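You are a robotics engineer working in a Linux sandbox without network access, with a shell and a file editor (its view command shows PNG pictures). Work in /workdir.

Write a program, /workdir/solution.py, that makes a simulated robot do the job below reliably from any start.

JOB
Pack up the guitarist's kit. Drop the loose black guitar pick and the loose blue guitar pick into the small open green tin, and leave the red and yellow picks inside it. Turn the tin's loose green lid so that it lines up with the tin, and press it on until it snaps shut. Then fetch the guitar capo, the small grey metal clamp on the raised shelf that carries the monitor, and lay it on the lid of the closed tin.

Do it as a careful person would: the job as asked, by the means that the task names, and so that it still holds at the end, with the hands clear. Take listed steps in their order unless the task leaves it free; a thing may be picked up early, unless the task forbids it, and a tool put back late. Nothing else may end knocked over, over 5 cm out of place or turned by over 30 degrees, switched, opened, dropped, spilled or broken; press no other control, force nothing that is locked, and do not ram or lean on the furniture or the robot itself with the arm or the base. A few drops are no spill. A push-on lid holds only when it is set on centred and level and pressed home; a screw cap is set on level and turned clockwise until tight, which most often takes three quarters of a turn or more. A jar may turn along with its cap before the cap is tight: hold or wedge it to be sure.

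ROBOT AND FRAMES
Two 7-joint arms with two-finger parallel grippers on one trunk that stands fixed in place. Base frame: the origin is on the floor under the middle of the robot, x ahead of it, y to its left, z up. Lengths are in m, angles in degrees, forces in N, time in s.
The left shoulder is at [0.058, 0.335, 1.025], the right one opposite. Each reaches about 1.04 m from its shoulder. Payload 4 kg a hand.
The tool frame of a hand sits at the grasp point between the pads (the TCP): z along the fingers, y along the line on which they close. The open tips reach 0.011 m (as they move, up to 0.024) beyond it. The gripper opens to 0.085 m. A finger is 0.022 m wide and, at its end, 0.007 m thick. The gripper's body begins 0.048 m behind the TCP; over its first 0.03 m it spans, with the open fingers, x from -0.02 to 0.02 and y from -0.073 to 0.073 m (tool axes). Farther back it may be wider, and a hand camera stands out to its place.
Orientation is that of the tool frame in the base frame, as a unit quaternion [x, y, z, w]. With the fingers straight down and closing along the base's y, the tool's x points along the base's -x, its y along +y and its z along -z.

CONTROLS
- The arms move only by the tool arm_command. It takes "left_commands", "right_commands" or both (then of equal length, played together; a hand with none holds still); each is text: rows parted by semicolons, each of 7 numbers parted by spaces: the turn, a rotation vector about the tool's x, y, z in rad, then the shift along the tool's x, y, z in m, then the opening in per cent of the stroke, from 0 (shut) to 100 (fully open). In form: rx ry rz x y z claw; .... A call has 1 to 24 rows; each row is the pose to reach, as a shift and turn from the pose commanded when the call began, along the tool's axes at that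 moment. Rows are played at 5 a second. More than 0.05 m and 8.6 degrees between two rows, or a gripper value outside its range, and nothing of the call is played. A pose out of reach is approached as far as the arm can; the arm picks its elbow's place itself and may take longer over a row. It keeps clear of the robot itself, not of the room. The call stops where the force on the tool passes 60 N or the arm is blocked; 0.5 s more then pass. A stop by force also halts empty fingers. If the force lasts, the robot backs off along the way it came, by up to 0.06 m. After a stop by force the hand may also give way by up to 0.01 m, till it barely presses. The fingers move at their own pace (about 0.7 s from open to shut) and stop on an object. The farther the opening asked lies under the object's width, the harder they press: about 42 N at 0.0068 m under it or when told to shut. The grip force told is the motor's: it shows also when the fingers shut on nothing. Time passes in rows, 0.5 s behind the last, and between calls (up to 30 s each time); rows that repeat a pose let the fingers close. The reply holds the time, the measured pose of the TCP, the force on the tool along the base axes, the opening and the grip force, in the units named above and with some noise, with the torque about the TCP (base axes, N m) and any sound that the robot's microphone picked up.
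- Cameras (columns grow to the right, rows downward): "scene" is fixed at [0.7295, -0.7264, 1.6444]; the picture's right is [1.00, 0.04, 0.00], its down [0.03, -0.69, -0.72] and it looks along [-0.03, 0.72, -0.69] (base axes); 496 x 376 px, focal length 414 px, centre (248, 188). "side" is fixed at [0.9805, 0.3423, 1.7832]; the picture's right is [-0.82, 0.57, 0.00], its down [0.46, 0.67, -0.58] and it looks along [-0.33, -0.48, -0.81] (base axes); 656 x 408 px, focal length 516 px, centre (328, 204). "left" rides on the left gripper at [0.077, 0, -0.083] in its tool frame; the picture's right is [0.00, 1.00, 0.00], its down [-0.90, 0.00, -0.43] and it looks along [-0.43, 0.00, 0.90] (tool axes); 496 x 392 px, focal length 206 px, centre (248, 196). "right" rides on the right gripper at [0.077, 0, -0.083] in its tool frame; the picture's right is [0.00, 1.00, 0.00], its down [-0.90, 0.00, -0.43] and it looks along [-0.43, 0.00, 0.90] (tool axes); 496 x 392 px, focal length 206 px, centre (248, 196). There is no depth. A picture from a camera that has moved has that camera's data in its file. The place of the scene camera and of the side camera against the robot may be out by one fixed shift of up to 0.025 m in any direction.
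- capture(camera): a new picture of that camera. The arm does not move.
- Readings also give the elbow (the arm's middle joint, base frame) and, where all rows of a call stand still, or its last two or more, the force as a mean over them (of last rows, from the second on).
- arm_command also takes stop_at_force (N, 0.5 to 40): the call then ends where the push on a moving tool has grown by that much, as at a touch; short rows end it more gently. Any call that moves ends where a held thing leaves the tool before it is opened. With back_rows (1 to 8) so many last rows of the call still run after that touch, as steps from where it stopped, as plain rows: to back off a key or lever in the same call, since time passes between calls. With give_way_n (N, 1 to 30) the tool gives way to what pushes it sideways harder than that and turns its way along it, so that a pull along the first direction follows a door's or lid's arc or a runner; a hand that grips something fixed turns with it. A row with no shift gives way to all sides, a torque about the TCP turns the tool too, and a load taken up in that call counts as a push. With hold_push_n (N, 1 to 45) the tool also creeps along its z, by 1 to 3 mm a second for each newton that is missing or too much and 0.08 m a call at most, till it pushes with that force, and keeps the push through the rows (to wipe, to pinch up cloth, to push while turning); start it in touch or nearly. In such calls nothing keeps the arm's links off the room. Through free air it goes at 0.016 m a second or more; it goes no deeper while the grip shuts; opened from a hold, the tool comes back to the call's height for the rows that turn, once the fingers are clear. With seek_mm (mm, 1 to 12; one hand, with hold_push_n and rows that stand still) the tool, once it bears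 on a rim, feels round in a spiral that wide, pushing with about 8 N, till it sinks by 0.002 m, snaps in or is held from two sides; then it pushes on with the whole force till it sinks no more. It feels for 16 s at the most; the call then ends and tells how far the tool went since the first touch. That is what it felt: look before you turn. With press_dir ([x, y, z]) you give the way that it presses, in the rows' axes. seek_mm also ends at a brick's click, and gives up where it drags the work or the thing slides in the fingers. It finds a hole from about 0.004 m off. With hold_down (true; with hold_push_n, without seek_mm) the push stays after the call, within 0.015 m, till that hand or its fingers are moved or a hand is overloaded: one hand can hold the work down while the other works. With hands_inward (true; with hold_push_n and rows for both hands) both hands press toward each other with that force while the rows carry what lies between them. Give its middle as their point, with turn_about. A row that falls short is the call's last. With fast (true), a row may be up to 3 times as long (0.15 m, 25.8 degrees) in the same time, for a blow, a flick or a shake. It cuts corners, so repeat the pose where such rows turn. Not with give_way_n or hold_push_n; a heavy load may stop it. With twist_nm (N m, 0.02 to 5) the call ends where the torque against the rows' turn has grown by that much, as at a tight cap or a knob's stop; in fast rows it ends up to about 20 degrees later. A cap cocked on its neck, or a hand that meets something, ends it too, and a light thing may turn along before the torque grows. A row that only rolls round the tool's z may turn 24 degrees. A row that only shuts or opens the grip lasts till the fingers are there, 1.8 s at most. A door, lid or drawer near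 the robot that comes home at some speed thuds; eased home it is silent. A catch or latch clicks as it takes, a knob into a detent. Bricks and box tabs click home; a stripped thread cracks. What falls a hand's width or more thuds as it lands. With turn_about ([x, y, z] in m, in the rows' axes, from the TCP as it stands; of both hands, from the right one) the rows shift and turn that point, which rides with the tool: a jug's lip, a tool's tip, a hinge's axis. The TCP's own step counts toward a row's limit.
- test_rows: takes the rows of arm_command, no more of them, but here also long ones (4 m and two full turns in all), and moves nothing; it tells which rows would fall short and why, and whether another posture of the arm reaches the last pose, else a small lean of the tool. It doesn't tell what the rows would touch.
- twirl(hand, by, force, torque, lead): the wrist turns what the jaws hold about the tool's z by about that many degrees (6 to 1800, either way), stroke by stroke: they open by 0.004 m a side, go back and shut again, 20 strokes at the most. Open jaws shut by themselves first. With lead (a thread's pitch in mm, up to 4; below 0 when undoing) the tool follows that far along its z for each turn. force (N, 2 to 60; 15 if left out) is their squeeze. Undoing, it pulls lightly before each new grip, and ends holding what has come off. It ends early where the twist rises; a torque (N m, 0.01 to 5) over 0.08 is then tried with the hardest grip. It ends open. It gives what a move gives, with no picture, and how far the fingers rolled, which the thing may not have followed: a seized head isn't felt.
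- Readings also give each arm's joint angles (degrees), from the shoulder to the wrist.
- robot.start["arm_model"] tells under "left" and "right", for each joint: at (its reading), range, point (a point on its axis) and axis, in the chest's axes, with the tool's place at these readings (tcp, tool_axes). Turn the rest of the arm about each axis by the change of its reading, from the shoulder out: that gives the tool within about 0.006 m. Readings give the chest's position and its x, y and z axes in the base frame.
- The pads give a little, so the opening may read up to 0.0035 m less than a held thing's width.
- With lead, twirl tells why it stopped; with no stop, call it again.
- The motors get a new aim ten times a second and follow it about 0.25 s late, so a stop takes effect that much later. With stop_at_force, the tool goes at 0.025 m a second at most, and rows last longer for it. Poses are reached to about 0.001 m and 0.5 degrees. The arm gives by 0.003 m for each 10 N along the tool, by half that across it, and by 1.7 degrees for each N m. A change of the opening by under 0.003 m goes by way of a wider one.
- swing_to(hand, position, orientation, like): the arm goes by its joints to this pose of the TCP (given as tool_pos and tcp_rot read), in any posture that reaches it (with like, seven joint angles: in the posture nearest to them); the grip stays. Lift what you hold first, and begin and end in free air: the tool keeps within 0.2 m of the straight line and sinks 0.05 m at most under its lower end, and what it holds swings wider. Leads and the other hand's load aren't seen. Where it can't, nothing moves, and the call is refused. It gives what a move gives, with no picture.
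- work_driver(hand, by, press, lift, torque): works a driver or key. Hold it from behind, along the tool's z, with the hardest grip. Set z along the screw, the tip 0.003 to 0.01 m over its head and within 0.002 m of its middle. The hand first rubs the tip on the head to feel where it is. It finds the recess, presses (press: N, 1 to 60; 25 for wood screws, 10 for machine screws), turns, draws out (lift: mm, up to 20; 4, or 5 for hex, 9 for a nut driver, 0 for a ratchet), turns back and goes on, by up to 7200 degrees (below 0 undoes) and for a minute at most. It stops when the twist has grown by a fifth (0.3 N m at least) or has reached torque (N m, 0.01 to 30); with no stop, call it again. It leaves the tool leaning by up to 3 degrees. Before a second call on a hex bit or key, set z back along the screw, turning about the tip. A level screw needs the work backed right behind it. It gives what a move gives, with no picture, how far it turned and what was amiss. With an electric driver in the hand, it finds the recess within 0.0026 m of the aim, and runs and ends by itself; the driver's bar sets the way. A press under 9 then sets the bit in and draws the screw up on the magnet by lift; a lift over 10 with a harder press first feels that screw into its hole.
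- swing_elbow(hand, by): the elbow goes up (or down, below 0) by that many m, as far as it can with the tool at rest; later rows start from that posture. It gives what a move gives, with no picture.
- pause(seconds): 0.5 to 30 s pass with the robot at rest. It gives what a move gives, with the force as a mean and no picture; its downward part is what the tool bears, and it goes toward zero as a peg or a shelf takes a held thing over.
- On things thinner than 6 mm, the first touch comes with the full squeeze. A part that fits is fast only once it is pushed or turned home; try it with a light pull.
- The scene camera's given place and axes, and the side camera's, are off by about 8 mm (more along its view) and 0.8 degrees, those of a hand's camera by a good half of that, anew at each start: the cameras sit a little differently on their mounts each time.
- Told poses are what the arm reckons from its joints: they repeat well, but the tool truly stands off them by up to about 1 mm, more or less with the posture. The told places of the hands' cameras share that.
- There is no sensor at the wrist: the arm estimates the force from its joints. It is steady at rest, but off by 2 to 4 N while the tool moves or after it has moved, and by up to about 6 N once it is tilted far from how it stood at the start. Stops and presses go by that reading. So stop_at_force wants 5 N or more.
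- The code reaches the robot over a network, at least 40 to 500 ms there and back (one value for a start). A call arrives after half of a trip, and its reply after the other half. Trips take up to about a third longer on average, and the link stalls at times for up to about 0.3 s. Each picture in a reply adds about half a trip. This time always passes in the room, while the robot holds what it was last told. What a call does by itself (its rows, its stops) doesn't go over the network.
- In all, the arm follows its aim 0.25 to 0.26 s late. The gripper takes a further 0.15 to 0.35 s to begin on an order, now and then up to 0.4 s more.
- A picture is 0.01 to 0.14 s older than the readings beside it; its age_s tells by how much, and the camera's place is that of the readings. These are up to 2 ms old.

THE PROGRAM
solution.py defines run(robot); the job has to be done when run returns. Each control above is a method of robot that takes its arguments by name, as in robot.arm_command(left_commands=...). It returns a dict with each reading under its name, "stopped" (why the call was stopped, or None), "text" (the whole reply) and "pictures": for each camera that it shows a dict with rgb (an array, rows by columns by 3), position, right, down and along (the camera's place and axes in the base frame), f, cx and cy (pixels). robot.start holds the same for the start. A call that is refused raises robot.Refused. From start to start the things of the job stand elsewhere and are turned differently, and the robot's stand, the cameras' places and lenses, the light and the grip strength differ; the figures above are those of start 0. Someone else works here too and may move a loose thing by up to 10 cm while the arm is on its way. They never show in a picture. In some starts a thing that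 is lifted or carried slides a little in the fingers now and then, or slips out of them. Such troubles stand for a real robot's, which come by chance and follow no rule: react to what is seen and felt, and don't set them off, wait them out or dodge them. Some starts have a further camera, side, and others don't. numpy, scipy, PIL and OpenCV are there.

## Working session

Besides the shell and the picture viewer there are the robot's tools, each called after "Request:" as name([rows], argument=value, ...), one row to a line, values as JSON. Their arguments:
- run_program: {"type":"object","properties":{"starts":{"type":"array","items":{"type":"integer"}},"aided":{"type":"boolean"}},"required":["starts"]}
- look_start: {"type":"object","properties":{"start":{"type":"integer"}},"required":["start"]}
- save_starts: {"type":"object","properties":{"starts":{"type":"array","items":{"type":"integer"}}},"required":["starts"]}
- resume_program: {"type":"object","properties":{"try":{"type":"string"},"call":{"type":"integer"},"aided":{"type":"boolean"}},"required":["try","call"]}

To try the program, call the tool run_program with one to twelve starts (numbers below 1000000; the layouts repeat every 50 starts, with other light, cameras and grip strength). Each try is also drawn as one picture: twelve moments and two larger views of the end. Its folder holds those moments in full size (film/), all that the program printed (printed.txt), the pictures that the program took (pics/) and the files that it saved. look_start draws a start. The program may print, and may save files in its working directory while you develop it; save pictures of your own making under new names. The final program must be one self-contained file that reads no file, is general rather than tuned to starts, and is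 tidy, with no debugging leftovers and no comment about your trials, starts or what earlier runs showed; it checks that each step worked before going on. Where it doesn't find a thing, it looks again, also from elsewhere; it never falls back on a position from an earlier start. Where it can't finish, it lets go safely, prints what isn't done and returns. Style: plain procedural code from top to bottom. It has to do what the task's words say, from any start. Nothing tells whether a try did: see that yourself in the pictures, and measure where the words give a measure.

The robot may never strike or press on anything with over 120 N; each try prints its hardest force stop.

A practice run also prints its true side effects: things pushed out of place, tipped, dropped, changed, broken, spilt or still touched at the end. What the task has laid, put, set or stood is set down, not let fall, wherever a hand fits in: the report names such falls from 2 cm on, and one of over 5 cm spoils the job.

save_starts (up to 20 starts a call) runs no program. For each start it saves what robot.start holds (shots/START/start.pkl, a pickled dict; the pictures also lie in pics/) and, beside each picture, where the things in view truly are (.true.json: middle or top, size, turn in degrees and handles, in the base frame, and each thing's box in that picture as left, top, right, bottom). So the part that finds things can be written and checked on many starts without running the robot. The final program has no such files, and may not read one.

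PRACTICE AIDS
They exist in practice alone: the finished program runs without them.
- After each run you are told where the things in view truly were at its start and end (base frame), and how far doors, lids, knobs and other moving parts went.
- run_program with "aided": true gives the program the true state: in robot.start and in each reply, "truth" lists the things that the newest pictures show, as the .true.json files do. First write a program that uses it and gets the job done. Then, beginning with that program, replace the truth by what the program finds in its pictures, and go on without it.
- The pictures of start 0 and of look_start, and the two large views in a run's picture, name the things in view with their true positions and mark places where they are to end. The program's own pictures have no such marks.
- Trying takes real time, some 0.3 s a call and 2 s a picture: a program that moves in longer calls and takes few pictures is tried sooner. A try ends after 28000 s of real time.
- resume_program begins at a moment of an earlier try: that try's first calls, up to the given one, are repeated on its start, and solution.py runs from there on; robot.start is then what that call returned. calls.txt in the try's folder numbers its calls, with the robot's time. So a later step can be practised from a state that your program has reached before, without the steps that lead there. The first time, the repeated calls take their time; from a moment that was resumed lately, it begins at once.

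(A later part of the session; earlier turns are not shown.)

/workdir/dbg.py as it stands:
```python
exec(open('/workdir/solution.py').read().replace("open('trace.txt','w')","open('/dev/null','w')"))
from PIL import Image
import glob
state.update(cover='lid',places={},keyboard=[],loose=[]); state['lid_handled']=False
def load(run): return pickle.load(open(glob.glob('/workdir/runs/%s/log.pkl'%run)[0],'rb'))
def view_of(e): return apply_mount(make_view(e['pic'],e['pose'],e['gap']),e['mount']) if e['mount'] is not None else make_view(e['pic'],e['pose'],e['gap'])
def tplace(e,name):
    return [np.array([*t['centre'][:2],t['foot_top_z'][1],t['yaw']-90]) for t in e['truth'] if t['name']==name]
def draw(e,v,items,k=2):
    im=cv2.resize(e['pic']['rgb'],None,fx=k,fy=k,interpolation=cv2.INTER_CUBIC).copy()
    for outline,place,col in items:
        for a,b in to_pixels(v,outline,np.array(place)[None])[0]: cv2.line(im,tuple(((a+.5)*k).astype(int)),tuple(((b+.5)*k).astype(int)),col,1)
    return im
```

```bash
cd /workdir; cat job.py; cat fake.py; cat e14.py; cat t19.py
```

```text
# ---------------------------------------------------------------- looking

def snapshot(hand):
    reply = state['robot'].capture(camera=hand)
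    state['truth'] = reply.get('truth')#DEBUG
    log_view(hand, reply['pictures'][hand], reply)#DEBUG
    return make_view(reply['pictures'][hand], tool_pose(hand), float(read(hand, 'finger_gap')))


def look(hand):
    return apply_mount(snapshot(hand), state[hand]['mount'])


def note(views):
    """Records where these views show the boxes and the loose picks; returns the names seen."""
    found = []
    for view in views:
        sightings = find_boxes(view)
        if state['loose']:
            sightings += find_picks(view, DESK + PICK_HEIGHT, WORK_AREA, 0.7)
        found += [(min(quality, 1.5) - apart(place, view['tool'][0]), name, place) for quality, name, place in sightings]
    seen = {name: best(found, name) for name in ('tin', state['cover']) if best(found, name) is not None}
    state['places'].update(seen)
    taken = state['keyboard'] + [(place, TIN) for name, place in state['places'].items() if name == 'tin']
    on_desk = [sighting for sighting in found if all(outside(sighting[2], *box) > 0 for box in taken)]
    seen.update({name: best(on_desk, name) for name in state['loose'] if best(on_desk, name) is not None})
    state['places'].update(seen)
    report(seen)#DEBUG
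    return list(seen)


def survey():
    """Looks over the desk with both hands, which also shows how each camera sits on its hand."""
    views = []
    for hand in SHOULDER:
        own = []
        for x, y, az, lean in LOOKOUTS[:6]:
            if hand_for(y) == hand:
                travel(hand, np.array([x, y, LOOKOUT_HEIGHT]), az, lean, FULL_GAP)
                own.append(snapshot(hand))
        state[hand]['mount'] = fit_mount(own)
        say('MOUNT', hand, state[hand]['mount'])#DEBUG
        views += [apply_mount(view, state[hand]['mount']) for view in own]
    state['keyboard'] = find_keyboard(views)
    note(views)
    say('KEYBOARD', state['keyboard'])#DEBUG


def hand_for(y):
    return 'left' if y > 0.1 else 'right'


def lookouts(near):
    """Views of the desk from one lookout after another, the nearest first."""
    for x, y, az, lean in sorted(LOOKOUTS, key=lambda spot: apart((spot[0] + 0.1, spot[1]), near)):
        travel(hand_for(y), np.array([x, y, LOOKOUT_HEIGHT]), az, lean, FULL_GAP)
        yield look(hand_for(y))


def search(name):
    """Looks for a thing that isn't where it was thought to be; tells whether it was found."""
    say('SEARCH', name)#DEBUG
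    near = state['places'].pop(name, (0.7, 0.1))
    return any(name in note([view]) for view in lookouts(near))


def known(name):
    return name in state['places'] or search(name)


def moved(place, before, period):
    return apart(place, before) > 0.008 or abs(wrap(place[3] - before[3], period)) > 10


def refit(view, name):
    """Measures a box anew near its known place, even if half hidden; tells whether it is there."""
    found = fit_box(view, name, state['places'][name], (0.01, 0.01, 0, 6), (0.002, 0.002, 1, 2), 0.35)
    state['places'].update({name: place for _, _, place in found})
    report({name: place for _, _, place in found})#DEBUG
    return bool(found)


# ---------------------------------------------------------------- picks

def pinch_pose(pick, way, flip, lean):
    """TCP and heading that put the fingertips' low corners on the desk at both ends of a pinch."""
    turn, width, forward, left = PINCHES[way]
    az = pick[3] + turn + flip
    slope = np.tan(np.radians(lean))
    middle = pick[:3] + forward * unit(pick[3]) + left * unit(pick[3] + 90) - PICK_HEIGHT * UP
    return middle - 0.00035 * (1 + 1 / slope - slope) * unit(az) - toe(az, lean, width + 0.007), az


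def plan_pinch(name, misses):
    """The hand, way, side and lean that reach the pick with most room; ways that missed cost more."""
    pick = state['places'][name]
    options = []
    for hand in SHOULDER:
        for way in range(len(PINCHES)):
            for flip in (-90, 90):
                for lean in (17, 23, 29, 35, 42, 49):
                    pos, az = pinch_pose(pick, way, flip, lean)
                    if reachable(hand, pos + 0.03 * UP, az, lean):
                        cost = (crowding(pos, az, lean, PINCHES[way][1] + 0.007, name) + (way > 0) + lean / 60
                                + abs(wrap(az - bearing(hand, pos))) / 120 + 0.2 * state[hand]['parked']
                                + 0.35 * misses.count((hand, way, flip)))
                        options.append((cost, hand, way, flip, lean))
    return min(options)[1:] if options else None


def holds_pick(hand):
    return read(hand, 'finger_force') > 0.45


def topple(hand, pos):
    """Lays a pick flat that may have landed on its edge, where it hardly shows from above."""
    move(hand, pos + 0.012 * UP, gap=0.036, stop_at_force=8)
    for gap in (0.012, 0.036):
        move(hand, gap=gap, hold=2)


def pinch(name, plan, misses):
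    """One try at lifting a pick by its rim; tells whether the hand holds it."""
    hand, way, flip, lean = plan
    expected, width = state['places'][name], PINCHES[way][1]
    pos, az = pinch_pose(expected, way, flip, lean)
    travel(hand, pos + 0.03 * UP, az, lean, 0.05)
    if name not in note([look(hand)]):
        if misses:
            topple(hand, pos)
        misses.append((hand, way, flip))
        search(name)
        return False
    if moved(state['places'][name], expected, 360):
        return False
    pos, az = pinch_pose(state['places'][name], way, flip, lean)
    pos = aim(hand, pos)
    move(hand, pos + 0.015 * UP, az, gap=width + 0.007, stop_at_force=8)
    if feel_down(hand, pos - 0.009 * UP) < 0.012:
        # A light squeeze holds the thin rim; a hard one rides over it.
        rise(hand, -0.0015, gap=width - (0.0015, 0.0019, 0.0012)[len(misses) % 3], hold=2)
        rise(hand, 0.01, step=0.004)
        say('PINCH', name, plan, holds_pick(hand))#DEBUG
        if holds_pick(hand):
            return True
    misses.append((hand, way, flip))
    move(hand, gap=width + 0.007, hold=1)
    return False


def over_tin(hand, z):
    """A pose with the fingertips over the middle of the tin, as near to the present lean as reach allows."""
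    tin = state['places']['tin']
    az = bearing(hand, tin)
    for lean in np.arange(state[hand]['lean'], 62, 3):
        pos = at_height(tin, z) - toe(az, lean, 0.024)
        if reachable(hand, pos + 0.02 * UP, az, lean):
            break
    return pos, az, lean


def bring_to_tin(hand):
    """Carries the held pick low to the tin and down into it; tells whether it got there."""
    rise(hand, 0.022, step=0.01)
    for _ in range(4):
        expected = state['places']['tin']
        avoid = state['keyboard'] + [(place, LID) for name, place in state['places'].items() if name == 'lid']
        if not carry_over_desk(hand, *over_tin(hand, DESK + 0.032), holds_pick, avoid):
            return False
        view = look(hand)
        if 'tin' not in note([view]) and not refit(view, 'tin'):
            carry(hand, state[hand]['pos'] - 0.06 * unit(state[hand]['az']), None, None, holds_pick)
            if 'tin' not in note([look(hand)]):
                break
        elif apart(state['places']['tin'], expected) < 0.012:
            pos, az, lean = over_tin(hand, TIN_FLOOR + 0.007)
            return carry(hand, at_height(pos, state[hand]['pos'][2]), az, lean, holds_pick) and feel_down(hand, pos) < 0.008
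    feel_down(hand, state[hand]['pos'] - 0.03 * UP)
    del state['places']['tin']
    return False


def seen_in_tin(view, name):
    found = find_picks(view, TIN_FLOOR + 0.003, around(state['places']['tin'], 0.045), 0.38)
    say('INTIN', [(round(float(q), 2), n) for q, n, _ in found])#DEBUG
    return any(colour == name and outside(place, state['places']['tin'], TIN) < -0.01 for _, colour, place in found)


def stow_pick(name):
    """Puts one loose pick into the tin; tells whether it is in there."""
    misses, let_go_inside = [], False
    for _ in range(30):
        if not (known('tin') and known(name)):
            return let_go_inside
        plan = plan_pinch(name, misses)
        if plan is None:
            return False
        hand = plan[0]
        if not pinch(name, plan, misses):
            continue
        let_go_inside = bring_to_tin(hand)
        say('CARRIED', name, let_go_inside)#DEBUG
        move(hand, gap=state[hand]['gap'] + 0.008, hold=2)
        lift_clear(hand, DESK + 0.075)
        move(hand, gap=0.07, hold=1)
        for view in itertools.chain([look(hand)], lookouts(read(hand, 'tool_pos'))):
            on_desk = name in note([view])
            if (let_go_inside or not on_desk) and 'tin' in state['places'] and seen_in_tin(view, name):
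                return True
            if on_desk:
                break
        else:
            return let_go_inside
    return False


# ---------------------------------------------------------------- lid

def lid_pose(place, toward, lean):
    """TCP and heading for jaws that span the width of a lid lying at this place."""
    az = facing(place, toward)
    back = min(0.008, 0.003 / np.tan(np.radians(lean)) - 0.003 * np.tan(np.radians(lean)))
    return place[:3] - (LID[2] - 0.001) * UP - back * unit(az) - toe(az, lean, LID[1]), az


def seat(tin):
    """The lid's place on a closed tin."""
    return np.array([tin[0], tin[1], CLOSED_TOP, tin[3]])


def plan_lid(tin):
    """The hand, the headings at the lid and at a tin standing here, and the lean with which both are reached."""
    lid, options = state['places']['lid'], []
    for hand, lean, flip, tin_flip in itertools.product(SHOULDER, range(12, 53, 5), (0, 180), (0, 180)):
        pos, az = lid_pose(lid, lid[3] + flip, lean)
        end, end_az = lid_pose(seat(tin), tin[3] + tin_flip, lean)
        if reachable(hand, pos + 0.035 * UP, az, lean) and reachable(hand, end + [0.007, 0, 0.02], end_az, lean):
            cost = (crowding(pos, az, lean, 0.078, 'lid') + lean / 30
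                    + max(0, 0.015 - clearance(end, end_az, lean, 0.078, FURNITURE)) * 200
                    + (abs(wrap(az - bearing(hand, pos))) + abs(wrap(end_az - bearing(hand, end)))) / 200)
            options.append((cost, hand, az, end_az, lean))
    return min(options)[1:] if options else None


def inspect(hand, name, pos, az, lean):
    """Looks closely at a box from a pose; tells whether it is where it was thought to be."""
    expected = state['places'][name]
    travel(hand, pos, az, lean, FULL_GAP)
    view = look(hand)
    if name not in note([view]) and not refit(view, name):
        search(name)
        return False
    return not moved(state['places'][name], expected, 180)


def wall_pose(tin, side, flip, lean):
    """TCP and heading for jaws astride the end wall that lies on this side of the tin."""
    side = facing(tin, side)
    return tin[:3] + (TIN[0] / 2 - 0.001) * unit(side) - 0.009 * UP - toe(side + flip, lean, 0), side + flip


def turned(tin, turn):
    return tin + [-abs(turn) * PULL, 0, 0, turn]


def plan_turning():
    """The least turn that brings the tin's long axis within reach, and the grip on an end wall for it."""
    tin, options = state['places']['tin'], []
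    for turn in (sign * size for size in range(7, 23, 3) for sign in (1, -1)):
        if abs(state['turned'] + turn) > 23 or not plan_lid(turned(tin, turn - np.copysign(4, turn))):
            continue
        goal = turned(tin, turn)
        edge = goal[:2] + rectangle(TIN)[:, 0] @ np.array([unit(goal[3])[:2], unit(goal[3] + 90)[:2]])
        overlap = sum(max(0, 0.003 - outside(edge, *box).min()) for box in state['keyboard'] + [(state['places']['lid'], LID)])
        for hand, side, flip, lean in itertools.product(SHOULDER, (tin[3], tin[3] + 180), (90, -90), range(20, 56, 5)):
            pos, az = wall_pose(tin, side, flip, lean)
            if reachable(hand, pos + 0.04 * UP, az, lean) and reachable(hand, *wall_pose(goal, side, flip, lean), lean):
                cost = abs(turn) / 10 + lean / 60 + 100 * overlap + crowding(pos, az, lean, 0.02, 'tin')
                options.append((cost, turn, hand, side, flip, lean))
    return min(options)[1:] if options else None


def turn_tin(turn, hand, side, flip, lean):
    """Slides the tin round on the desk by its wall."""
    pos, az = wall_pose(state['places']['tin'], side, flip, lean)
    if not inspect(hand, 'tin', pos + 0.04 * UP, az, lean):
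        return
    tin = state['places']['tin']
    pos, az = wall_pose(tin, side, flip, lean)
    pos = aim(hand, pos)
    move(hand, pos + 0.03 * UP, az, gap=0.02, hold=2)
    if feel_down(hand, pos) < 0.004:
        move(hand, gap=0, hold=2)
        move(hand, *wall_pose(turned(tin, turn), side, flip, lean), step=0.003, stop_at_force=10)
        move(hand, gap=0.016, hold=2)
    rise(hand, 0.04)
    inspect(hand, 'tin', state[hand]['pos'], state[hand]['az'], lean)
    state['turned'] += wrap(state['places'].get('tin', tin)[3] - tin[3], 180)


def holds_lid(hand):
    """Whether the jaws grip the lid; the tin is narrower."""
    return read(hand, 'finger_force') > 3 and read(hand, 'finger_gap') > 0.0635


def take_lid(hand, az, lean):
    """Grips the lid across its width and lifts it; tells whether the hand holds it."""
    pos, az = lid_pose(state['places']['lid'], az, lean)
    pos = aim(hand, pos)
    move(hand, pos + 0.015 * UP, az, gap=0.078, stop_at_force=8)
    state['lid_handled'] = True
    if feel_down(hand, pos) > 0.005:
        return False
    move(hand, gap=0.055, hold=2)
    level = pos[2] + CLOSED_TOP + 0.02 - state['places']['lid'][2]
    return holds_lid(hand) and carry(hand, at_height(state[hand]['pos'], level), az, lean, holds_lid, 0.01)


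def held_lid(hand, view):
    """The place of the lid in the fingers, or None."""
    az, lean = state[hand]['az'], state[hand]['lean']
    guess = [*(read(hand, 'tool_pos') - lid_pose(np.array([0, 0, 0, az]), az, lean)[0]), az]
    lid = best(fit_box(view, 'lid', guess, (0.014, 0.014, 0.008, 4), (0.002, 0.002, 0.002, 2), 0.5), 'lid')
    report({'lid': lid})#DEBUG
    return lid


def bring_lid(hand, tin, az, lean):
    """Brings the held lid to just short of the tin; returns the lid's place if the tin is still there, else None."""
    pos, az = lid_pose(seat(tin), az, lean)
    back = next((back for back in (0.1, 0.085, 0.07) if free_desk(tin[:3] - back * unit(az))), 0.055)
    if not carry_over_desk(hand, pos + 0.02 * UP - back * unit(az), az, lean, holds_lid, state['keyboard']):
        return None
    view = look(hand)
    lid = held_lid(hand, view)
    if lid is None:
        return None
    hide(view, to_pixels(view, rectangle(LID), lid[None]))
    if fit_box(view, 'tin', tin, (0.003, 0.003, 0, 2), (0.0015, 0.0015, 1, 1), 0.35):
        return lid
    seen = 'tin' in note([view]) or refit(view, 'tin')
    return lid if seen and not moved(state['places']['tin'], tin, 180) else None


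def seat_lid(hand, lid, tin):
    """Puts the held lid on: tipped, it hooks a corner over the tin's, draws the tin into line and comes level."""
< truncated lines 348-378 >
... arm['az'], arm['lean'])]
    if holds(hand) and spots:
        carry(hand, min(spots, key=lambda spot: apart(spot, arm['pos'])), None, None, holds)
    if holds(hand):
        feel_down(hand, at_height(arm['pos'], DESK))
    let_go(hand)


def press_lid(hand):
    """Presses the seated lid home with the shut fingertips on its middle."""
    az, lean = state[hand]['az'], state[hand]['lean']
    pos = seat(state['places']['tin'])[:3] - toe(az, lean, 0)
    move(hand, gap=0, hold=2)
    move(hand, aim(hand, pos) + 0.012 * UP, az, lean, stop_at_force=8)
    feel_down(hand, at_height(state[hand]['pos'], pos[2] - 0.002))
    for push in (25, 38):
        if not state['snapped']:
            move(hand, hold=7, hold_push_n=push, press_dir=(state[hand]['axes'].T @ -UP).tolist())
    # A push leaves the commanded pose deeper than the measured one, by an amount that only shows in free air.
    rise(hand, 0.05, hold=2)
    adopt(hand, *tool_pose(hand))


def put_lid_on(hand, lid_az, tin_az, lean):
    """One try at closing the tin. A lid that doesn't lie flat on the desk is only laid there again."""
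    flat = state['places']['lid'][2] < DESK + LID[2] + 0.004
    pos, az = lid_pose(seat(state['places']['tin']), tin_az, lean)
    # Measured from the pose in which the lid will go on, the camera's errors cancel.
    if flat and not inspect(hand, 'tin', pos + 0.018 * UP, az, lean):
        return
    tin = state['places']['tin']
    pos, az = lid_pose(state['places']['lid'], lid_az, lean)
    if not inspect(hand, 'lid', pos + 0.035 * UP, az, lean):
        return
    lid = bring_lid(hand, tin, tin_az, lean) if take_lid(hand, lid_az, lean) and flat else None
    if lid is not None and seat_lid(hand, lid, tin):
        move(hand, gap=0.078, hold=2)
        rise(hand, 0.03)
        if not state['snapped']:
            press_lid(hand)
        say('SNAP', state['snapped'])#DEBUG
    else:
        set_aside(hand, holds_lid)
    if not state['snapped']:
        state['places']['lid'] = state[hand]['pos']
        search('lid')


def close_tin():
    """Puts the lid on the tin and presses it home; tells whether it snapped and is seen shut."""
    state['snapped'] = False
    for _ in range(12):
        if not (known('lid') and known('tin')):
            return False
        plan = plan_lid(state['places']['tin'])
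        say('LID', plan)#DEBUG
        if plan is None:
            turning = plan_turning()
            say('NUDGE', turning)#DEBUG
            if turning is None:
                return False
            turn_tin(*turning)
            continue
        put_lid_on(*plan)
        if state['snapped']:
            hand, _, az, lean = plan
            state.update(cover='closed tin', places={'closed tin': seat(state['places']['tin'])})
            pos, az = lid_pose(state['places']['closed tin'], az, lean)
            inspect(hand, 'closed tin', pos + 0.03 * UP, az, lean)
            return 'closed tin' in state['places']
    return False


# ---------------------------------------------------------------- capo

def capo_pose(capo, flip, lean):
    """TCP and heading for jaws that span the length of the capo's bar or, a quarter turn on, the capo's width."""
    az = capo[3] + flip
    middle, span = (-CAPO_MIDDLE, BAR[0]) if flip % 180 == 0 else (-0.0025, CAPO_WIDTH)
    pos = capo[:3] - (BAR[2] - 0.002) * UP + middle * unit(capo[3]) - toe(az, lean, span)
    while min(clearance(pos, az, lean, gap, state['keyboard']) for gap in (span, FULL_GAP)) < 0.002:
        pos = pos + 0.001 * UP
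    return pos, az


def holds_capo(hand):
    return read(hand, 'finger_force') > 3 and read(hand, 'finger_gap') > 0.035


def capo_on(lid, heading):
    return np.array([lid[0], lid[1], CLOSED_TOP + BAR[2], heading])


def plan_laying(hand, flip, lean):
    """Cost and heading at which this grip lays the capo on the lid, lengthwise if reach allows; or None."""
    lid, options = state['places']['closed tin'], []
    for heading in range(-180, 180, 10):
        pos, az = capo_pose(capo_on(lid, heading), flip, lean)
        if reachable(hand, pos + 0.035 * UP, az, lean):
            cost = abs(wrap(heading + 90 - lid[3], 180)) / 100 + (wrap(az - bearing(hand, pos)) / 50) ** 2
            options.append((cost + max(0, 0.015 - clearance(pos, az, lean, FULL_GAP, FURNITURE)) * 200, heading))
    return min(options) if options else None


def plan_capo(capo, misses):
    """The hand, side and lean with which the capo can be both lifted and laid on the lid; grips that missed cost more."""
    options = []
    leans = (55, 62) if capo[2] > SHELF else (20, 30, 40, 50, 58)
    for hand, flip, lean in itertools.product(SHOULDER, (0, 90, 180, 270), leans):
        pos, az = capo_pose(capo, flip, lean)
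        laying = reachable(hand, pos + 0.03 * UP, az, lean) and plan_laying(hand, flip, lean)
        if laying:
            cost = (crowding(pos, az, lean, FULL_GAP, None) + abs(wrap(az - bearing(hand, pos))) / 120 + laying[0] / 3
                    + (lean > 55) + 1.5 * misses.count(flip))
            options.append((cost, hand, flip, lean))
    return min(options)[1:] if options else None


def capo_on_shelf(view):
    return best(find_capo(view, SHELF + BAR[2], SHELF_AREA), 'capo')


def capo_below(view, area):
    """The place of a capo that lies on the closed tin or within an area of the desk, or None."""
    on_lid = find_capo(view, CLOSED_TOP + BAR[2], around(state['places']['closed tin'], 0.04))
    return best(on_lid + find_capo(view, DESK + BAR[2], area), 'capo')


def search_capo(near):
    """Looks for the capo round a point: on the shelf if the point is that high, then on the desk."""
    say('SEARCH capo', near)#DEBUG
    if near[2] > SHELF:
        for x, y in SHELF_LOOKOUTS:
            travel('right', np.array([x, y, SHELF + 0.085]), 0, 55, FULL_GAP)
            capo = capo_on_shelf(look('right'))
            if capo is not None:
                return capo
    for view in lookouts(near):
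        capo = capo_below(view, WHOLE_DESK)
        if capo is not None:
            return capo
    return None


def take_capo(capo, plan, misses):
    """Grips the capo and lifts it. Returns the place at which it was last seen, or None, and whether it is held."""
    hand, flip, lean = plan
    pos, az = capo_pose(capo, flip, lean)
    travel(hand, pos + 0.03 * UP - 0.015 * unit(az), az, lean, FULL_GAP)
    seen = capo_on_shelf(look(hand)) if capo[2] > SHELF else capo_below(look(hand), around(capo, 0.12))
    report({'capo': seen})#DEBUG
    if seen is not None and moved(seen, capo, 360):
        return seen, False
    if seen is not None:
        pos, az = capo_pose(seen, flip, lean)
        pos = aim(hand, pos)
        move(hand, pos + 0.022 * UP, az, stop_at_force=8)
        if feel_down(hand, pos) < 0.006:
            move(hand, gap=0.055 if flip % 180 == 0 else 0.03, hold=2)
            if carry(hand, state[hand]['pos'] + 0.012 * UP, az, lean, holds_capo, 0.005):
                return seen, True
        move(hand, gap=FULL_GAP, hold=2)
        rise(hand, 0.025)
    misses.append(flip)
    return seen, False


def bring_capo(hand, flip, lean):
    """Carries the held capo to the closed tin and lowers it onto the lid; tells whether it rests there."""
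    arm = state[hand]
    level = capo_pose(capo_on((0, 0), 0), flip, lean)[0][2] + 0.028
    if arm['pos'][2] > SHELF and not carry(hand, np.array([0.84, *arm['pos'][1:]]), 0, lean, holds_capo):
        return False
    if not carry(hand, at_height(arm['pos'], level), None, lean, holds_capo):
        return False
    for _ in range(4):
        expected, laying = state['places']['closed tin'], plan_laying(hand, flip, lean)
        if laying is None:
            return False
        pos, az = capo_pose(capo_on(expected, laying[1]), flip, lean)
        if not carry_over_desk(hand, at_height(pos - 0.1 * unit(az), level), az, lean, holds_capo, state['keyboard']):
            return False
        view = look(hand)
        if 'closed tin' not in note([view]) and not refit(view, 'closed tin'):
            carry(hand, arm['pos'] - 0.07 * unit(az), az, lean, holds_capo)
            if 'closed tin' not in note([look(hand)]):
                return False
        if apart(state['places']['closed tin'], expected) < 0.012:
            pos = pos + at_height(state['places']['closed tin'] - expected, 0)
            if not carry(hand, at_height(pos, level), az, lean, holds_capo):
                return False
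            # A drooping capo touches early and is levelled by the next push.
            for _ in range(3):
                if feel_down(hand, pos - 0.006 * UP) < 0.01:
                    break
            return holds_capo(hand)
    return False


def lay_capo():
    """Fetches the capo and lays it on the lid; tells whether it is seen lying there."""
    capo, misses = search_capo(np.array([0.9, -0.3, SHELF + BAR[2]])), []
    for _ in range(16):
        plan = None if capo is None else plan_capo(capo, misses)
        say('CAPO', capo, plan)#DEBUG
        if plan is None:
            return False
        hand = plan[0]
        capo, held = take_capo(capo, plan, misses)
        laid = held and bring_capo(*plan)
        if held: say('LAID', laid)#DEBUG
        if laid:
            let_go(hand)
            capo = capo_below(look(hand), around(state['places']['closed tin'], 0.12))
        elif held:
            capo, tin_missed = None, holds_capo(hand)
            set_aside(hand, holds_capo)
            if tin_missed and not search('closed tin'):
                return False
        if capo is None:
            capo = search_capo(read(hand, 'tool_pos'))
        report({'capo': capo})#DEBUG
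        if laid and capo is not None and capo[2] > CLOSED_TOP and apart(capo, state['places']['closed tin']) < 0.016:
            return True
    return False


# ---------------------------------------------------------------- the job

def pack(todo):
    """Takes the steps in their order, and strikes each off the list once it is seen to be done."""
    survey()
    for name in ('black', 'blue'):
        if stow_pick(name):
            state['loose'].remove(name)
            state['places'].pop(name, None)
            todo.remove(f'{name} pick into the tin')
    if not state['loose'] and close_tin():
        todo.remove('lid pressed on')
        if lay_capo():
            todo.remove('capo on the lid')


def run(robot):
    state.update(robot=robot, reply=robot.start, places={}, keyboard=[], loose=['black', 'blue'],
                 cover='lid', lid_handled=False, snapped=False, turned=0)
    for hand in SHOULDER:
        state[hand] = {'gap': FULL_GAP, 'parked': False}
        adopt(hand, *tool_pose(hand))
    todo = ['black pick into the tin', 'blue pick into the tin', 'lid pressed on', 'capo on the lid']
    try:
        pack(todo)
    except robot.Refused as refusal:
        print('The robot refused a call:', refusal)
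        for hand in filter(holds_pick, SHOULDER):
            set_aside(hand, holds_pick)
    finally: dump()#DEBUG
    for hand in SHOULDER:
        park(hand)
    print('Not done: ' + ', '.join(todo) if todo else 'Done.')
import pickle,sys
np.set_printoptions(precision=4,suppress=True,linewidth=200)
LOG=[]; TXT=open('trace.txt','w')
def say(*a): print(*a,file=TXT,flush=True)
def trace(hand,goal,options):
    r=state['reply']; ax=goal[1]; az=np.degrees(np.arctan2(ax[0,1],-ax[1,1])); goal=np.array([*goal[0],az,np.degrees(np.arctan2(ax[:,2]@unit(az),-ax[2,2]))])
    if r.get('truth'): state['truth']=r['truth']
    extra=[l for l in r['text'].split('\n') if not l.startswith(('left','right','chest','time','stopped'))]
    st=r['stopped'] and ('TOUCH' if 'as much as was asked' in r['stopped'] else r['stopped'][:110])
    say('  %s t=%.0f'%(hand[0],r['time']),goal[:3],'%.0f %.0f'%tuple(goal[3:]),'err',((read(hand,'tool_pos')-goal[:3])*1000).round(1),'F',r[hand+'_force'],'g',r[hand+'_finger_gap'],r[hand+'_finger_force'],st or '',extra or '',{k:v for k,v in options.items() if k!='press_dir'} or '')
def log_view(hand,picture,reply):
    if 'heard' in reply.get('text',''): say('CAPTURE HEARD',reply['text'])
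    f=sys._getframe(2); tag=f.f_code.co_name
    if tag=='look': tag=f.f_back.f_code.co_name
    LOG.append(dict(pic=picture,hand=hand,tag=tag,gap=float(read(hand,'finger_gap')),force=float(read(hand,'finger_force')),pose=tool_pose(hand),truth=state.get('truth'),mount=state[hand].get('mount'),places={k:v.copy() for k,v in state['places'].items()}))
    say('LOOK',len(LOG)-1,hand,tag)
def report(seen):
    for n,p in seen.items():
        msg=''
        ts=[t for t in state.get('truth') or [] if t['name']=={'tin':'pick tin','lid':'tin lid','closed tin':'tin lid','capo':'guitar capo'}.get(n,'guitar pick')]
        if ts and p is not None:
            t=min(ts,key=lambda t:apart(t['centre'],p)); pick=t['name']=='guitar pick'
            msg='off %s z %.1f turn %.1f tilt %s'%(((p[:2]-t['centre'][:2])*1000).round(1),(p[2]-t['foot_top_z'][1])*1000,wrap(p[3]-t['yaw']+(90 if pick else -90),360 if pick or n=='capo' else 180),t['tilt'])
        say('   saw',n,p,msg)
def dump(): pickle.dump(LOG,open('log.pkl','wb'))

def run(robot):
    state.update(robot=robot, reply=robot.start, places={}, keyboard=[], loose=[], cover='closed tin', lid_handled=False, snapped=False, turned=0)
    for hand in SHOULDER:
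        state[hand] = {'gap': FULL_GAP, 'parked': False}
        adopt(hand, *tool_pose(hand))
    rng=np.random.default_rng(int(robot.start['time']*10)); real=globals()['bring_capo']; count=[0]
    def bad(hand,flip,lean):
        arm=state[hand]; count[0]+=1
        if count[0]>5: return real(hand,flip,lean)
        if arm['pos'][2]>SHELF and not carry(hand,np.array([0.85,*arm['pos'][1:]]),0,lean,holds_capo): return False
        if not carry(hand,at_height(arm['pos'],max(0.9,arm['pos'][2])),None,lean,holds_capo): return False
        for _ in range(100):
            p=np.array([rng.uniform(0.72,0.86),rng.uniform(-0.38,-0.05),rng.uniform(0.93,1.0)]); az=rng.uniform(-25,25); ln=float(np.clip(lean+rng.uniform(-30,25),15,70))
            if hand=='left': p[1]+=0.25
            if reachable(hand,p,az,ln): break
        if not carry(hand,p,az,ln,holds_capo): return False
        say('DROP',p,az,ln-lean)
        move(hand,p+[-0.06,rng.uniform(-0.04,0.04),0],gap=FULL_GAP,step=0.025)
        return False
    globals()['bring_capo']=bad
    import re
    src=open('solution.py').read() if False else None
    try:
        survey()
        for k in range(3):
            r=lay_capo(); print('laid',r,count[0])
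            if r: break
    finally: dump()
exec(open('/workdir/dbg.py').read())
import sys
L=load(sys.argv[1])
ims=[L[int(i)]['pic']['rgb'] for i in sys.argv[2:]]
while len(ims)%3: ims.append(ims[0]*0)
im=np.vstack([np.hstack(ims[i:i+3]) for i in range(0,len(ims),3)])
im=(255*(im/255.)**0.7).astype(np.uint8)
Image.fromarray(im).save('v/a.png')
```

```bash
cd /workdir; sed -n 345,382p job.py; grep -n -E "LOOK|DROP|CAPO|LAID|SEARCH|saw capo" runs/026_start72/trace.txt | cut -c1-170 | tail -60
```

```text
def seat_lid(hand, lid, tin):
    """Puts the held lid on: tipped, it hooks a corner over the tin's, draws the tin into line and comes level."""
    arm = state[hand]
    az = facing(tin, arm['az'])
    lining_up = Rotation.from_rotvec(np.radians(wrap(tin[3] - lid[3], 180)) * UP)
    grip, axes = lining_up.apply(arm['pos'] - lid[:3]), lining_up.as_matrix() @ arm['axes']
    ahead, across = unit(az), unit(az + np.copysign(90, wrap(bearing(hand, tin) - az)))
    corner = -LID[0] / 2 * ahead - LID[1] / 2 * across - LID[2] * UP
    slope = np.cross(ahead / LID[0] + across / LID[1], UP) * 0.0065
    poses = []
    for shift, up, tipped in HOOKING:
        tip = Rotation.from_rotvec(tipped * slope)
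        point = at_height(tin[:3] + corner, tin[2]) + (shift * (ahead + across) + up * UP) / 1000
        poses.append((point + tip.apply(grip - corner), tip.as_matrix() @ axes))
    if not carry(hand, poses[0][0], az, arm['lean'], holds_lid, 0.02):
        return False
    play(hand, poses, stop_at_force=9)
    feel_down(hand, at_height(arm['pos'], CLOSED_TOP - 0.002 + grip[2]))
    state['places']['tin'] = tin + [*(HOOKING[-1][0] - 1) * (ahead + across) / 1000, 0]
    return holds_lid(hand)


def let_go(hand):
    move(hand, gap=min(FULL_GAP, read(hand, 'finger_gap') + 0.016), hold=2)
    lift_clear(hand, DESK + 0.07)


def set_aside(hand, holds):
    """Lays what the hand still holds on the nearest free part of the desk, and lifts the hand away."""
    arm = state[hand]
    boxes = [place for name, place in state['places'].items() if 'tin' in name]
    spots = [spot for spot in desk_grid(arm['pos'][2]) if free_desk(spot) and all(apart(spot, box) > 0.1 for box in boxes)
             and reachable(hand, spot, arm['az'], arm['lean'])]
    if holds(hand) and spots:
        carry(hand, min(spots, key=lambda spot: apart(spot, arm['pos'])), None, None, holds)
    if holds(hand):
        feel_down(hand, at_height(arm['pos'], DESK))
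543:   saw capo [ 0.773  -0.5121  0.836  90.1875] off [   4.  -588.1] z -16.0 turn 47.2 tilt 159
550:   saw capo [ 0.773  -0.5121  0.836  90.1875] off [   4.  -588.1] z -16.0 turn 47.2 tilt 159
551:CAPO [ 0.773  -0.5121  0.836  90.1875] ('right', 270, 20)
553:LOOK 116 right take_capo
554:   saw capo [ 0.7731 -0.5123  0.836  90.125 ] off [   4.1 -588.3] z -16.0 turn 47.1 tilt 159
561:   saw capo [ 0.7731 -0.5123  0.836  90.125 ] off [   4.1 -588.3] z -16.0 turn 47.1 tilt 159
562:CAPO [ 0.7731 -0.5123  0.836  90.125 ] ('right', 270, 20)
564:LOOK 117 right take_capo
565:   saw capo [ 0.7551 -0.5122  0.836  89.125 ] off [ -13.9 -588.2] z -16.0 turn 46.1 tilt 159
566:   saw capo [ 0.7551 -0.5122  0.836  89.125 ] off [ -13.9 -588.2] z -16.0 turn 46.1 tilt 159
567:CAPO [ 0.7551 -0.5122  0.836  89.125 ] ('right', 180, 30)
571:LOOK 118 right take_capo
572:   saw capo [ 0.77   -0.5141  0.836  90.8125] off [   1.  -590.1] z -16.0 turn 47.8 tilt 159
573:   saw capo [ 0.77   -0.5141  0.836  90.8125] off [   1.  -590.1] z -16.0 turn 47.8 tilt 159
574:CAPO [ 0.77   -0.5141  0.836  90.8125] ('right', 270, 20)
578:LOOK 119 right take_capo
579:   saw capo [ 0.7726 -0.5123  0.836  90.0625] off [   3.6 -588.3] z -16.0 turn 47.1 tilt 159
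586:   saw capo [ 0.7726 -0.5123  0.836  90.0625] off [   3.6 -588.3] z -16.0 turn 47.1 tilt 159
587:CAPO [ 0.7726 -0.5123  0.836  90.0625] ('right', 270, 20)
589:LOOK 120 right take_capo
590:   saw capo [ 0.7577 -0.5119  0.836  90.375 ] off [ -11.3 -587.9] z -16.0 turn 47.4 tilt 159
591:   saw capo [ 0.7577 -0.5119  0.836  90.375 ] off [ -11.3 -587.9] z -16.0 turn 47.4 tilt 159
592:CAPO [ 0.7577 -0.5119  0.836  90.375 ] ('right', 180, 30)
596:LOOK 121 right take_capo
597:   saw capo None 
598:SEARCH capo [ 0.7581 -0.518   0.8805]
601:LOOK 122 right lookouts
602:   saw capo [ 0.7405 -0.507   0.836  89.625 ] off [ -28.5 -583. ] z -16.0 turn 46.6 tilt 159
603:CAPO [ 0.7405 -0.507   0.836  89.625 ] ('right', 180, 20)
606:LOOK 123 right take_capo
607:   saw capo [ 0.7404 -0.5153  0.836  88.8125] off [ -28.6 -591.3] z -16.0 turn 45.8 tilt 159
608:   saw capo [ 0.7404 -0.5153  0.836  88.8125] off [ -28.6 -591.3] z -16.0 turn 45.8 tilt 159
609:CAPO [ 0.7404 -0.5153  0.836  88.8125] ('right', 180, 20)
611:LOOK 124 right take_capo
612:   saw capo [ 0.7403 -0.5159  0.836  88.6875] off [ -28.7 -591.9] z -16.0 turn 45.7 tilt 159
619:   saw capo [ 0.7403 -0.5159  0.836  88.6875] off [ -28.7 -591.9] z -16.0 turn 45.7 tilt 159
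620:CAPO [ 0.7403 -0.5159  0.836  88.6875] ('right', 180, 20)
622:LOOK 125 right take_capo
623:   saw capo [ 0.7406 -0.5157  0.836  88.6875] off [ -28.4 -591.7] z -16.0 turn 45.7 tilt 159
630:   saw capo [ 0.7406 -0.5157  0.836  88.6875] off [ -28.4 -591.7] z -16.0 turn 45.7 tilt 159
631:CAPO [ 0.7406 -0.5157  0.836  88.6875] ('right', 270, 20)
635:LOOK 126 right take_capo
636:   saw capo [ 0.7711 -0.5126  0.836  90.6875] off [   2.1 -588.6] z -16.0 turn 47.7 tilt 159
637:   saw capo [ 0.7711 -0.5126  0.836  90.6875] off [   2.1 -588.6] z -16.0 turn 47.7 tilt 159
638:CAPO [ 0.7711 -0.5126  0.836  90.6875] ('right', 270, 20)
642:LOOK 127 right take_capo
643:   saw capo [ 0.7572 -0.5121  0.836  90.4375] off [ -11.8 -588.1] z -16.0 turn 47.4 tilt 159
644:   saw capo [ 0.7572 -0.5121  0.836  90.4375] off [ -11.8 -588.1] z -16.0 turn 47.4 tilt 159
645:CAPO [ 0.7572 -0.5121  0.836  90.4375] ('right', 270, 20)
647:LOOK 128 right take_capo
648:   saw capo [ 0.7717 -0.5124  0.836  90.125 ] off [   2.7 -588.4] z -16.0 turn 47.1 tilt 159
649:   saw capo [ 0.7717 -0.5124  0.836  90.125 ] off [   2.7 -588.4] z -16.0 turn 47.1 tilt 159
650:CAPO [ 0.7717 -0.5124  0.836  90.125 ] ('right', 270, 20)
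652:LOOK 129 right take_capo
653:   saw capo [ 0.7732 -0.5121  0.836  90.0625] off [   4.2 -588.1] z -16.0 turn 47.1 tilt 159
660:   saw capo [ 0.7732 -0.5121  0.836  90.0625] off [   4.2 -588.1] z -16.0 turn 47.1 tilt 159
661:CAPO [ 0.7732 -0.5121  0.836  90.0625] ('right', 270, 20)
663:LOOK 130 right take_capo
664:   saw capo [ 0.7548 -0.5121  0.836  89.125 ] off [ -14.2 -588.1] z -16.0 turn 46.1 tilt 159
665:   saw capo [ 0.7548 -0.5121  0.836  89.125 ] off [ -14.2 -588.1] z -16.0 turn 46.1 tilt 159
```

```bash
cd /workdir; cat dbg.py; cat t23.py;  grep -n -E "LOOK|DROP|CAPO|LAID|SEARCH|saw capo" runs/027_start75/trace.txt | cut -c1-170 | head -80
```

```text
exec(open('/workdir/solution.py').read().replace("open('trace.txt','w')","open('/dev/null','w')"))
from PIL import Image
import glob
state.update(cover='lid',places={},keyboard=[],loose=[]); state['lid_handled']=False
def load(run): return pickle.load(open(glob.glob('/workdir/runs/%s/log.pkl'%run)[0],'rb'))
def view_of(e): return apply_mount(make_view(e['pic'],e['pose'],e['gap']),e['mount']) if e['mount'] is not None else make_view(e['pic'],e['pose'],e['gap'])
def tplace(e,name):
    return [np.array([*t['centre'][:2],t['foot_top_z'][1],t['yaw']-90]) for t in e['truth'] if t['name']==name]
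def draw(e,v,items,k=2):
    im=cv2.resize(e['pic']['rgb'],None,fx=k,fy=k,interpolation=cv2.INTER_CUBIC).copy()
    for outline,place,col in items:
        for a,b in to_pixels(v,outline,np.array(place)[None])[0]: cv2.line(im,tuple(((a+.5)*k).astype(int)),tuple(((b+.5)*k).astype(int)),col,1)
    return im
exec(open('/workdir/dbg.py').read())
import sys
L=load(sys.argv[1]); state['keyboard']=[]
for i in map(int,sys.argv[2:]):
    e=L[i]; view=view_of(e); t=[t for t in e['truth'] if t['name']=='guitar capo'][0]
    bar = np.array([(across - CAPO_MIDDLE, along) for across in (-0.003, 0, 0.003) for along in np.linspace(-0.028, 0.028, 29)])
    for z in (0.836,0.843,0.849):
      for side in (1,-1):
        outline=(capo_outline() - [CAPO_MIDDLE, 0, 0])*[1,side,1]; out=[]
        for guess in outline_guesses(view, outline, z, around(t['centre'],0.12)):
            place, _ = fit_outline(view, outline, 0, any_contrast, guess, (0.004, 0.004, 0, 4), (0.002, 0.002, 1, 2))
            c=colours_at(view,bar,place)
            if len(c)<40 or apart(place,t['centre'])>0.02: continue
            g=np.median(c,0); un=np.percentile(any_contrast(c-g),85); es=edge_score(np.minimum(sharp_edges(view, outline, place), 3))
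            out.append((round(float(es-0.1*un),2),round(float(un),1),round(float(abs(np.diff(c[:,0])).mean()),3),(g-[np.median(view['image'][...,0]),0,0]).round(2).tolist(),place.round(3).tolist()))
        print(i,z,side,max(out) if out else None)
4:LOOK 0 left survey
6:LOOK 1 left survey
8:LOOK 2 left survey
12:LOOK 3 right survey
14:LOOK 4 right survey
16:LOOK 5 right survey
20:SEARCH capo [ 0.9   -0.3    0.991]
22:LOOK 6 right search_capo
23:CAPO [ 0.9896 -0.3089  0.991  -3.75  ] ('right', 0, 55)
25:LOOK 7 right take_capo
26:   saw capo [  0.9875  -0.3091   0.991  355.9375] off [-0.5 -1.1] z -9.0 turn -1.1 tilt 2
34:DROP [ 0.8187 -0.3592  0.9528] 11.364654099437374 15.0
36:LAID False
38:SEARCH capo [ 0.7579 -0.3806  0.9528]
40:LOOK 8 right lookouts
42:LOOK 9 right lookouts
44:LOOK 10 right lookouts
45:   saw capo [  0.6607  -0.3851   0.836  180.375 ] off [-0.3 12.9] z -16.0 turn -178.6 tilt 159
46:CAPO [  0.6607  -0.3851   0.836  180.375 ] ('right', 180, 20)
49:LOOK 11 right take_capo
50:   saw capo [  0.663   -0.3987   0.836  178.    ] off [ 2.  -0.7] z -16.0 turn 179.0 tilt 159
51:   saw capo [  0.663   -0.3987   0.836  178.    ] off [ 2.  -0.7] z -16.0 turn 179.0 tilt 159
52:CAPO [  0.663   -0.3987   0.836  178.    ] ('right', 180, 20)
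54:LOOK 12 right take_capo
55:   saw capo [  0.6632  -0.3991   0.836  178.1875] off [ 2.2 -1.1] z -16.0 turn 179.2 tilt 159
62:DROP [ 0.732  -0.2136  0.9557] -17.165002639614958 10.497575654491861
64:LAID False
66:SEARCH capo [ 0.6716 -0.182   0.9555]
68:LOOK 13 right lookouts
70:LOOK 14 right lookouts
72:LOOK 15 right lookouts
73:   saw capo [  0.7607  -0.0433   0.836  202.375 ] off [ 0.7 -0.3] z -16.0 turn 179.4 tilt 159
74:CAPO [  0.7607  -0.0433   0.836  202.375 ] ('right', 180, 20)
77:LOOK 16 right take_capo
78:   saw capo [  0.7629  -0.0429   0.836  201.25  ] off [2.9 0.1] z -16.0 turn 178.2 tilt 159
85:DROP [ 0.8086 -0.3269  0.97  ] -15.105147024892718 -2.938264726817991
87:LAID False
89:SEARCH capo [ 0.7481 -0.2987  0.9701]
91:LOOK 17 right lookouts
93:LOOK 18 right lookouts
94:   saw capo [  0.8168  -0.3236   0.836  244.0625] off [-9.2 -7.6] z -28.0 turn -176.9 tilt 155
95:CAPO [  0.8168  -0.3236   0.836  244.0625] ('right', 90, 20)
98:LOOK 19 right take_capo
99:   saw capo None 
100:SEARCH capo [ 0.807  -0.3167  0.8849]
103:LOOK 20 right lookouts
105:LOOK 21 right lookouts
106:   saw capo [  0.8306  -0.3149   0.836  243.5625] off [4.6 1.1] z -28.0 turn -177.4 tilt 155
107:CAPO [  0.8306  -0.3149   0.836  243.5625] ('right', 180, 50)
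110:LOOK 22 right take_capo
111:   saw capo [  0.8286  -0.3128   0.836  239.3125] off [2.6 3.2] z -28.0 turn 178.3 tilt 155
118:DROP [ 0.7889 -0.1498  0.9914] 24.070924316329908 9.82889389032394
120:LAID False
122:SEARCH capo [ 0.7289 -0.1306  0.9912]
124:LOOK 23 right search_capo
126:LOOK 24 right search_capo
128:LOOK 25 right search_capo
130:LOOK 26 right lookouts
132:LOOK 27 right lookouts
134:LOOK 28 right lookouts
136:LOOK 29 right lookouts
138:LOOK 30 right lookouts
140:LOOK 31 right lookouts
143:LOOK 32 left lookouts
144:   saw capo [  0.7486  -0.1126   0.836  199.625 ] off [0.6 7.4] z -32.0 turn -179.4 tilt 157
145:CAPO [  0.7486  -0.1126   0.836  199.625 ] ('right', 180, 20)
149:LOOK 33 right take_capo
150:   saw capo [  0.7506  -0.1229   0.836  194.0625] off [ 2.6 -2.9] z -32.0 turn 175.1 tilt 157
151:   saw capo [  0.7506  -0.1229   0.836  194.0625] off [ 2.6 -2.9] z -32.0 turn 175.1 tilt 157
152:CAPO [  0.7506  -0.1229   0.836  194.0625] ('right', 180, 20)
154:LOOK 34 right take_capo
155:   saw capo None 
156:SEARCH capo [ 0.7597 -0.1209  0.88  ]
159:LOOK 35 right lookouts
161:LOOK 36 right lookouts
163:LOOK 37 right lookouts
165:LOOK 38 right lookouts
167:LOOK 39 right lookouts
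169:LOOK 40 right lookouts
172:LOOK 41 left lookouts
```

```bash
cd /workdir; grep -n -E "LOOK|DROP|CAPO|LAID|SEARCH|saw capo" runs/026_start72/trace.txt | cut -c1-150 | head -60; python3 t19.py 026_start72 116 118 122 
```

```text
4:LOOK 0 left survey
6:LOOK 1 left survey
8:LOOK 2 left survey
12:LOOK 3 right survey
14:LOOK 4 right survey
16:LOOK 5 right survey
20:SEARCH capo [ 0.9   -0.3    0.991]
22:LOOK 6 right search_capo
23:CAPO [  0.9896  -0.3124   0.991  354.875 ] ('right', 0, 55)
25:LOOK 7 right take_capo
26:   saw capo [  0.9871  -0.3114   0.991  356.125 ] off [-0.9 -3.4] z -9.0 turn -0.9 tilt 2
34:DROP [ 0.7448 -0.3172  0.9703] -17.126988339670657 -19.950796874107
36:LAID False
38:SEARCH capo [ 0.6851 -0.2876  0.97  ]
40:LOOK 8 right lookouts
41:   saw capo [ 0.6608 -0.2553  0.836  21.25  ] off [-0.2 -0.3] z -7.0 turn 1.2 tilt 2
42:CAPO [ 0.6608 -0.2553  0.836  21.25  ] ('right', 0, 20)
45:LOOK 9 right take_capo
46:   saw capo [ 0.6638 -0.258   0.836  20.0625] off [ 2.8 -3. ] z -7.0 turn 0.1 tilt 2
53:DROP [ 0.8322 -0.1906  0.9945] -11.99391040993802 21.317339098873397
55:LAID False
57:SEARCH capo [ 0.7723 -0.1755  0.9939]
59:LOOK 10 right search_capo
61:LOOK 11 right search_capo
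63:LOOK 12 right search_capo
65:LOOK 13 right lookouts
66:   saw capo [ 0.7796 -0.172   0.836  33.5   ] off [ 3.6 -1. ] z -15.0 turn 0.5 tilt 2
67:CAPO [ 0.7796 -0.172   0.836  33.5   ] ('right', 0, 20)
70:LOOK 14 right take_capo
71:   saw capo None 
72:SEARCH capo [ 0.7555 -0.1888  0.8796]
75:LOOK 15 right lookouts
76:   saw capo [ 0.7795 -0.1723  0.836  33.5625] off [ 3.5 -1.3] z -15.0 turn 0.6 tilt 2
77:CAPO [ 0.7795 -0.1723  0.836  33.5625] ('left', 270, 40)
81:LOOK 16 left take_capo
82:   saw capo [ 0.7784 -0.1741  0.836  32.875 ] off [ 2.4 -3.1] z -15.0 turn -0.1 tilt 2
89:DROP [0.8443 0.1397 0.9501] -14.868951486682857 8.146295384881917
91:LAID False
93:SEARCH capo [0.7839 0.1177 0.9507]
95:LOOK 17 left lookouts
97:LOOK 18 left lookouts
98:   saw capo [  0.7697   0.0794   0.836  221.5625] off [0.7 3.4] z -16.0 turn 178.6 tilt 159
99:CAPO [  0.7697   0.0794   0.836  221.5625] ('right', 180, 30)
103:LOOK 19 right take_capo
104:   saw capo None 
105:SEARCH capo [0.7738 0.083  0.8698]
109:LOOK 20 left lookouts
112:LOOK 21 right lookouts
114:LOOK 22 right lookouts
117:LOOK 23 left lookouts
119:LOOK 24 left lookouts
120:   saw capo [  0.7696   0.0791   0.836  221.9375] off [0.6 3.1] z -16.0 turn 178.9 tilt 159
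121:CAPO [  0.7696   0.0791   0.836  221.9375] ('left', 90, 20)
124:LOOK 25 left take_capo
125:   saw capo None 
126:SEARCH capo [0.7632 0.0898 0.8759]
129:LOOK 26 left lookouts
132:LOOK 27 right lookouts
134:LOOK 28 right lookouts
137:LOOK 29 left lookouts
```

View /workdir/v/a.png

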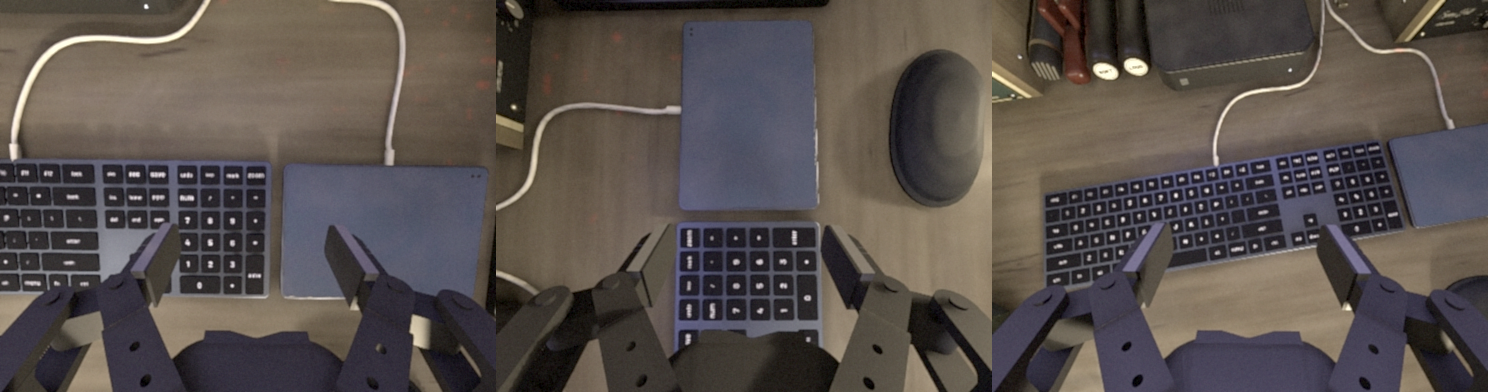

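```bash
cd /workdir; python3 t19.py 026_start72 18 19 25 14 15 16; cp v/a.png v/b.png; python3 t19.py 027_start75 19 22 34 32 33 11
```

```text
(no output)
```

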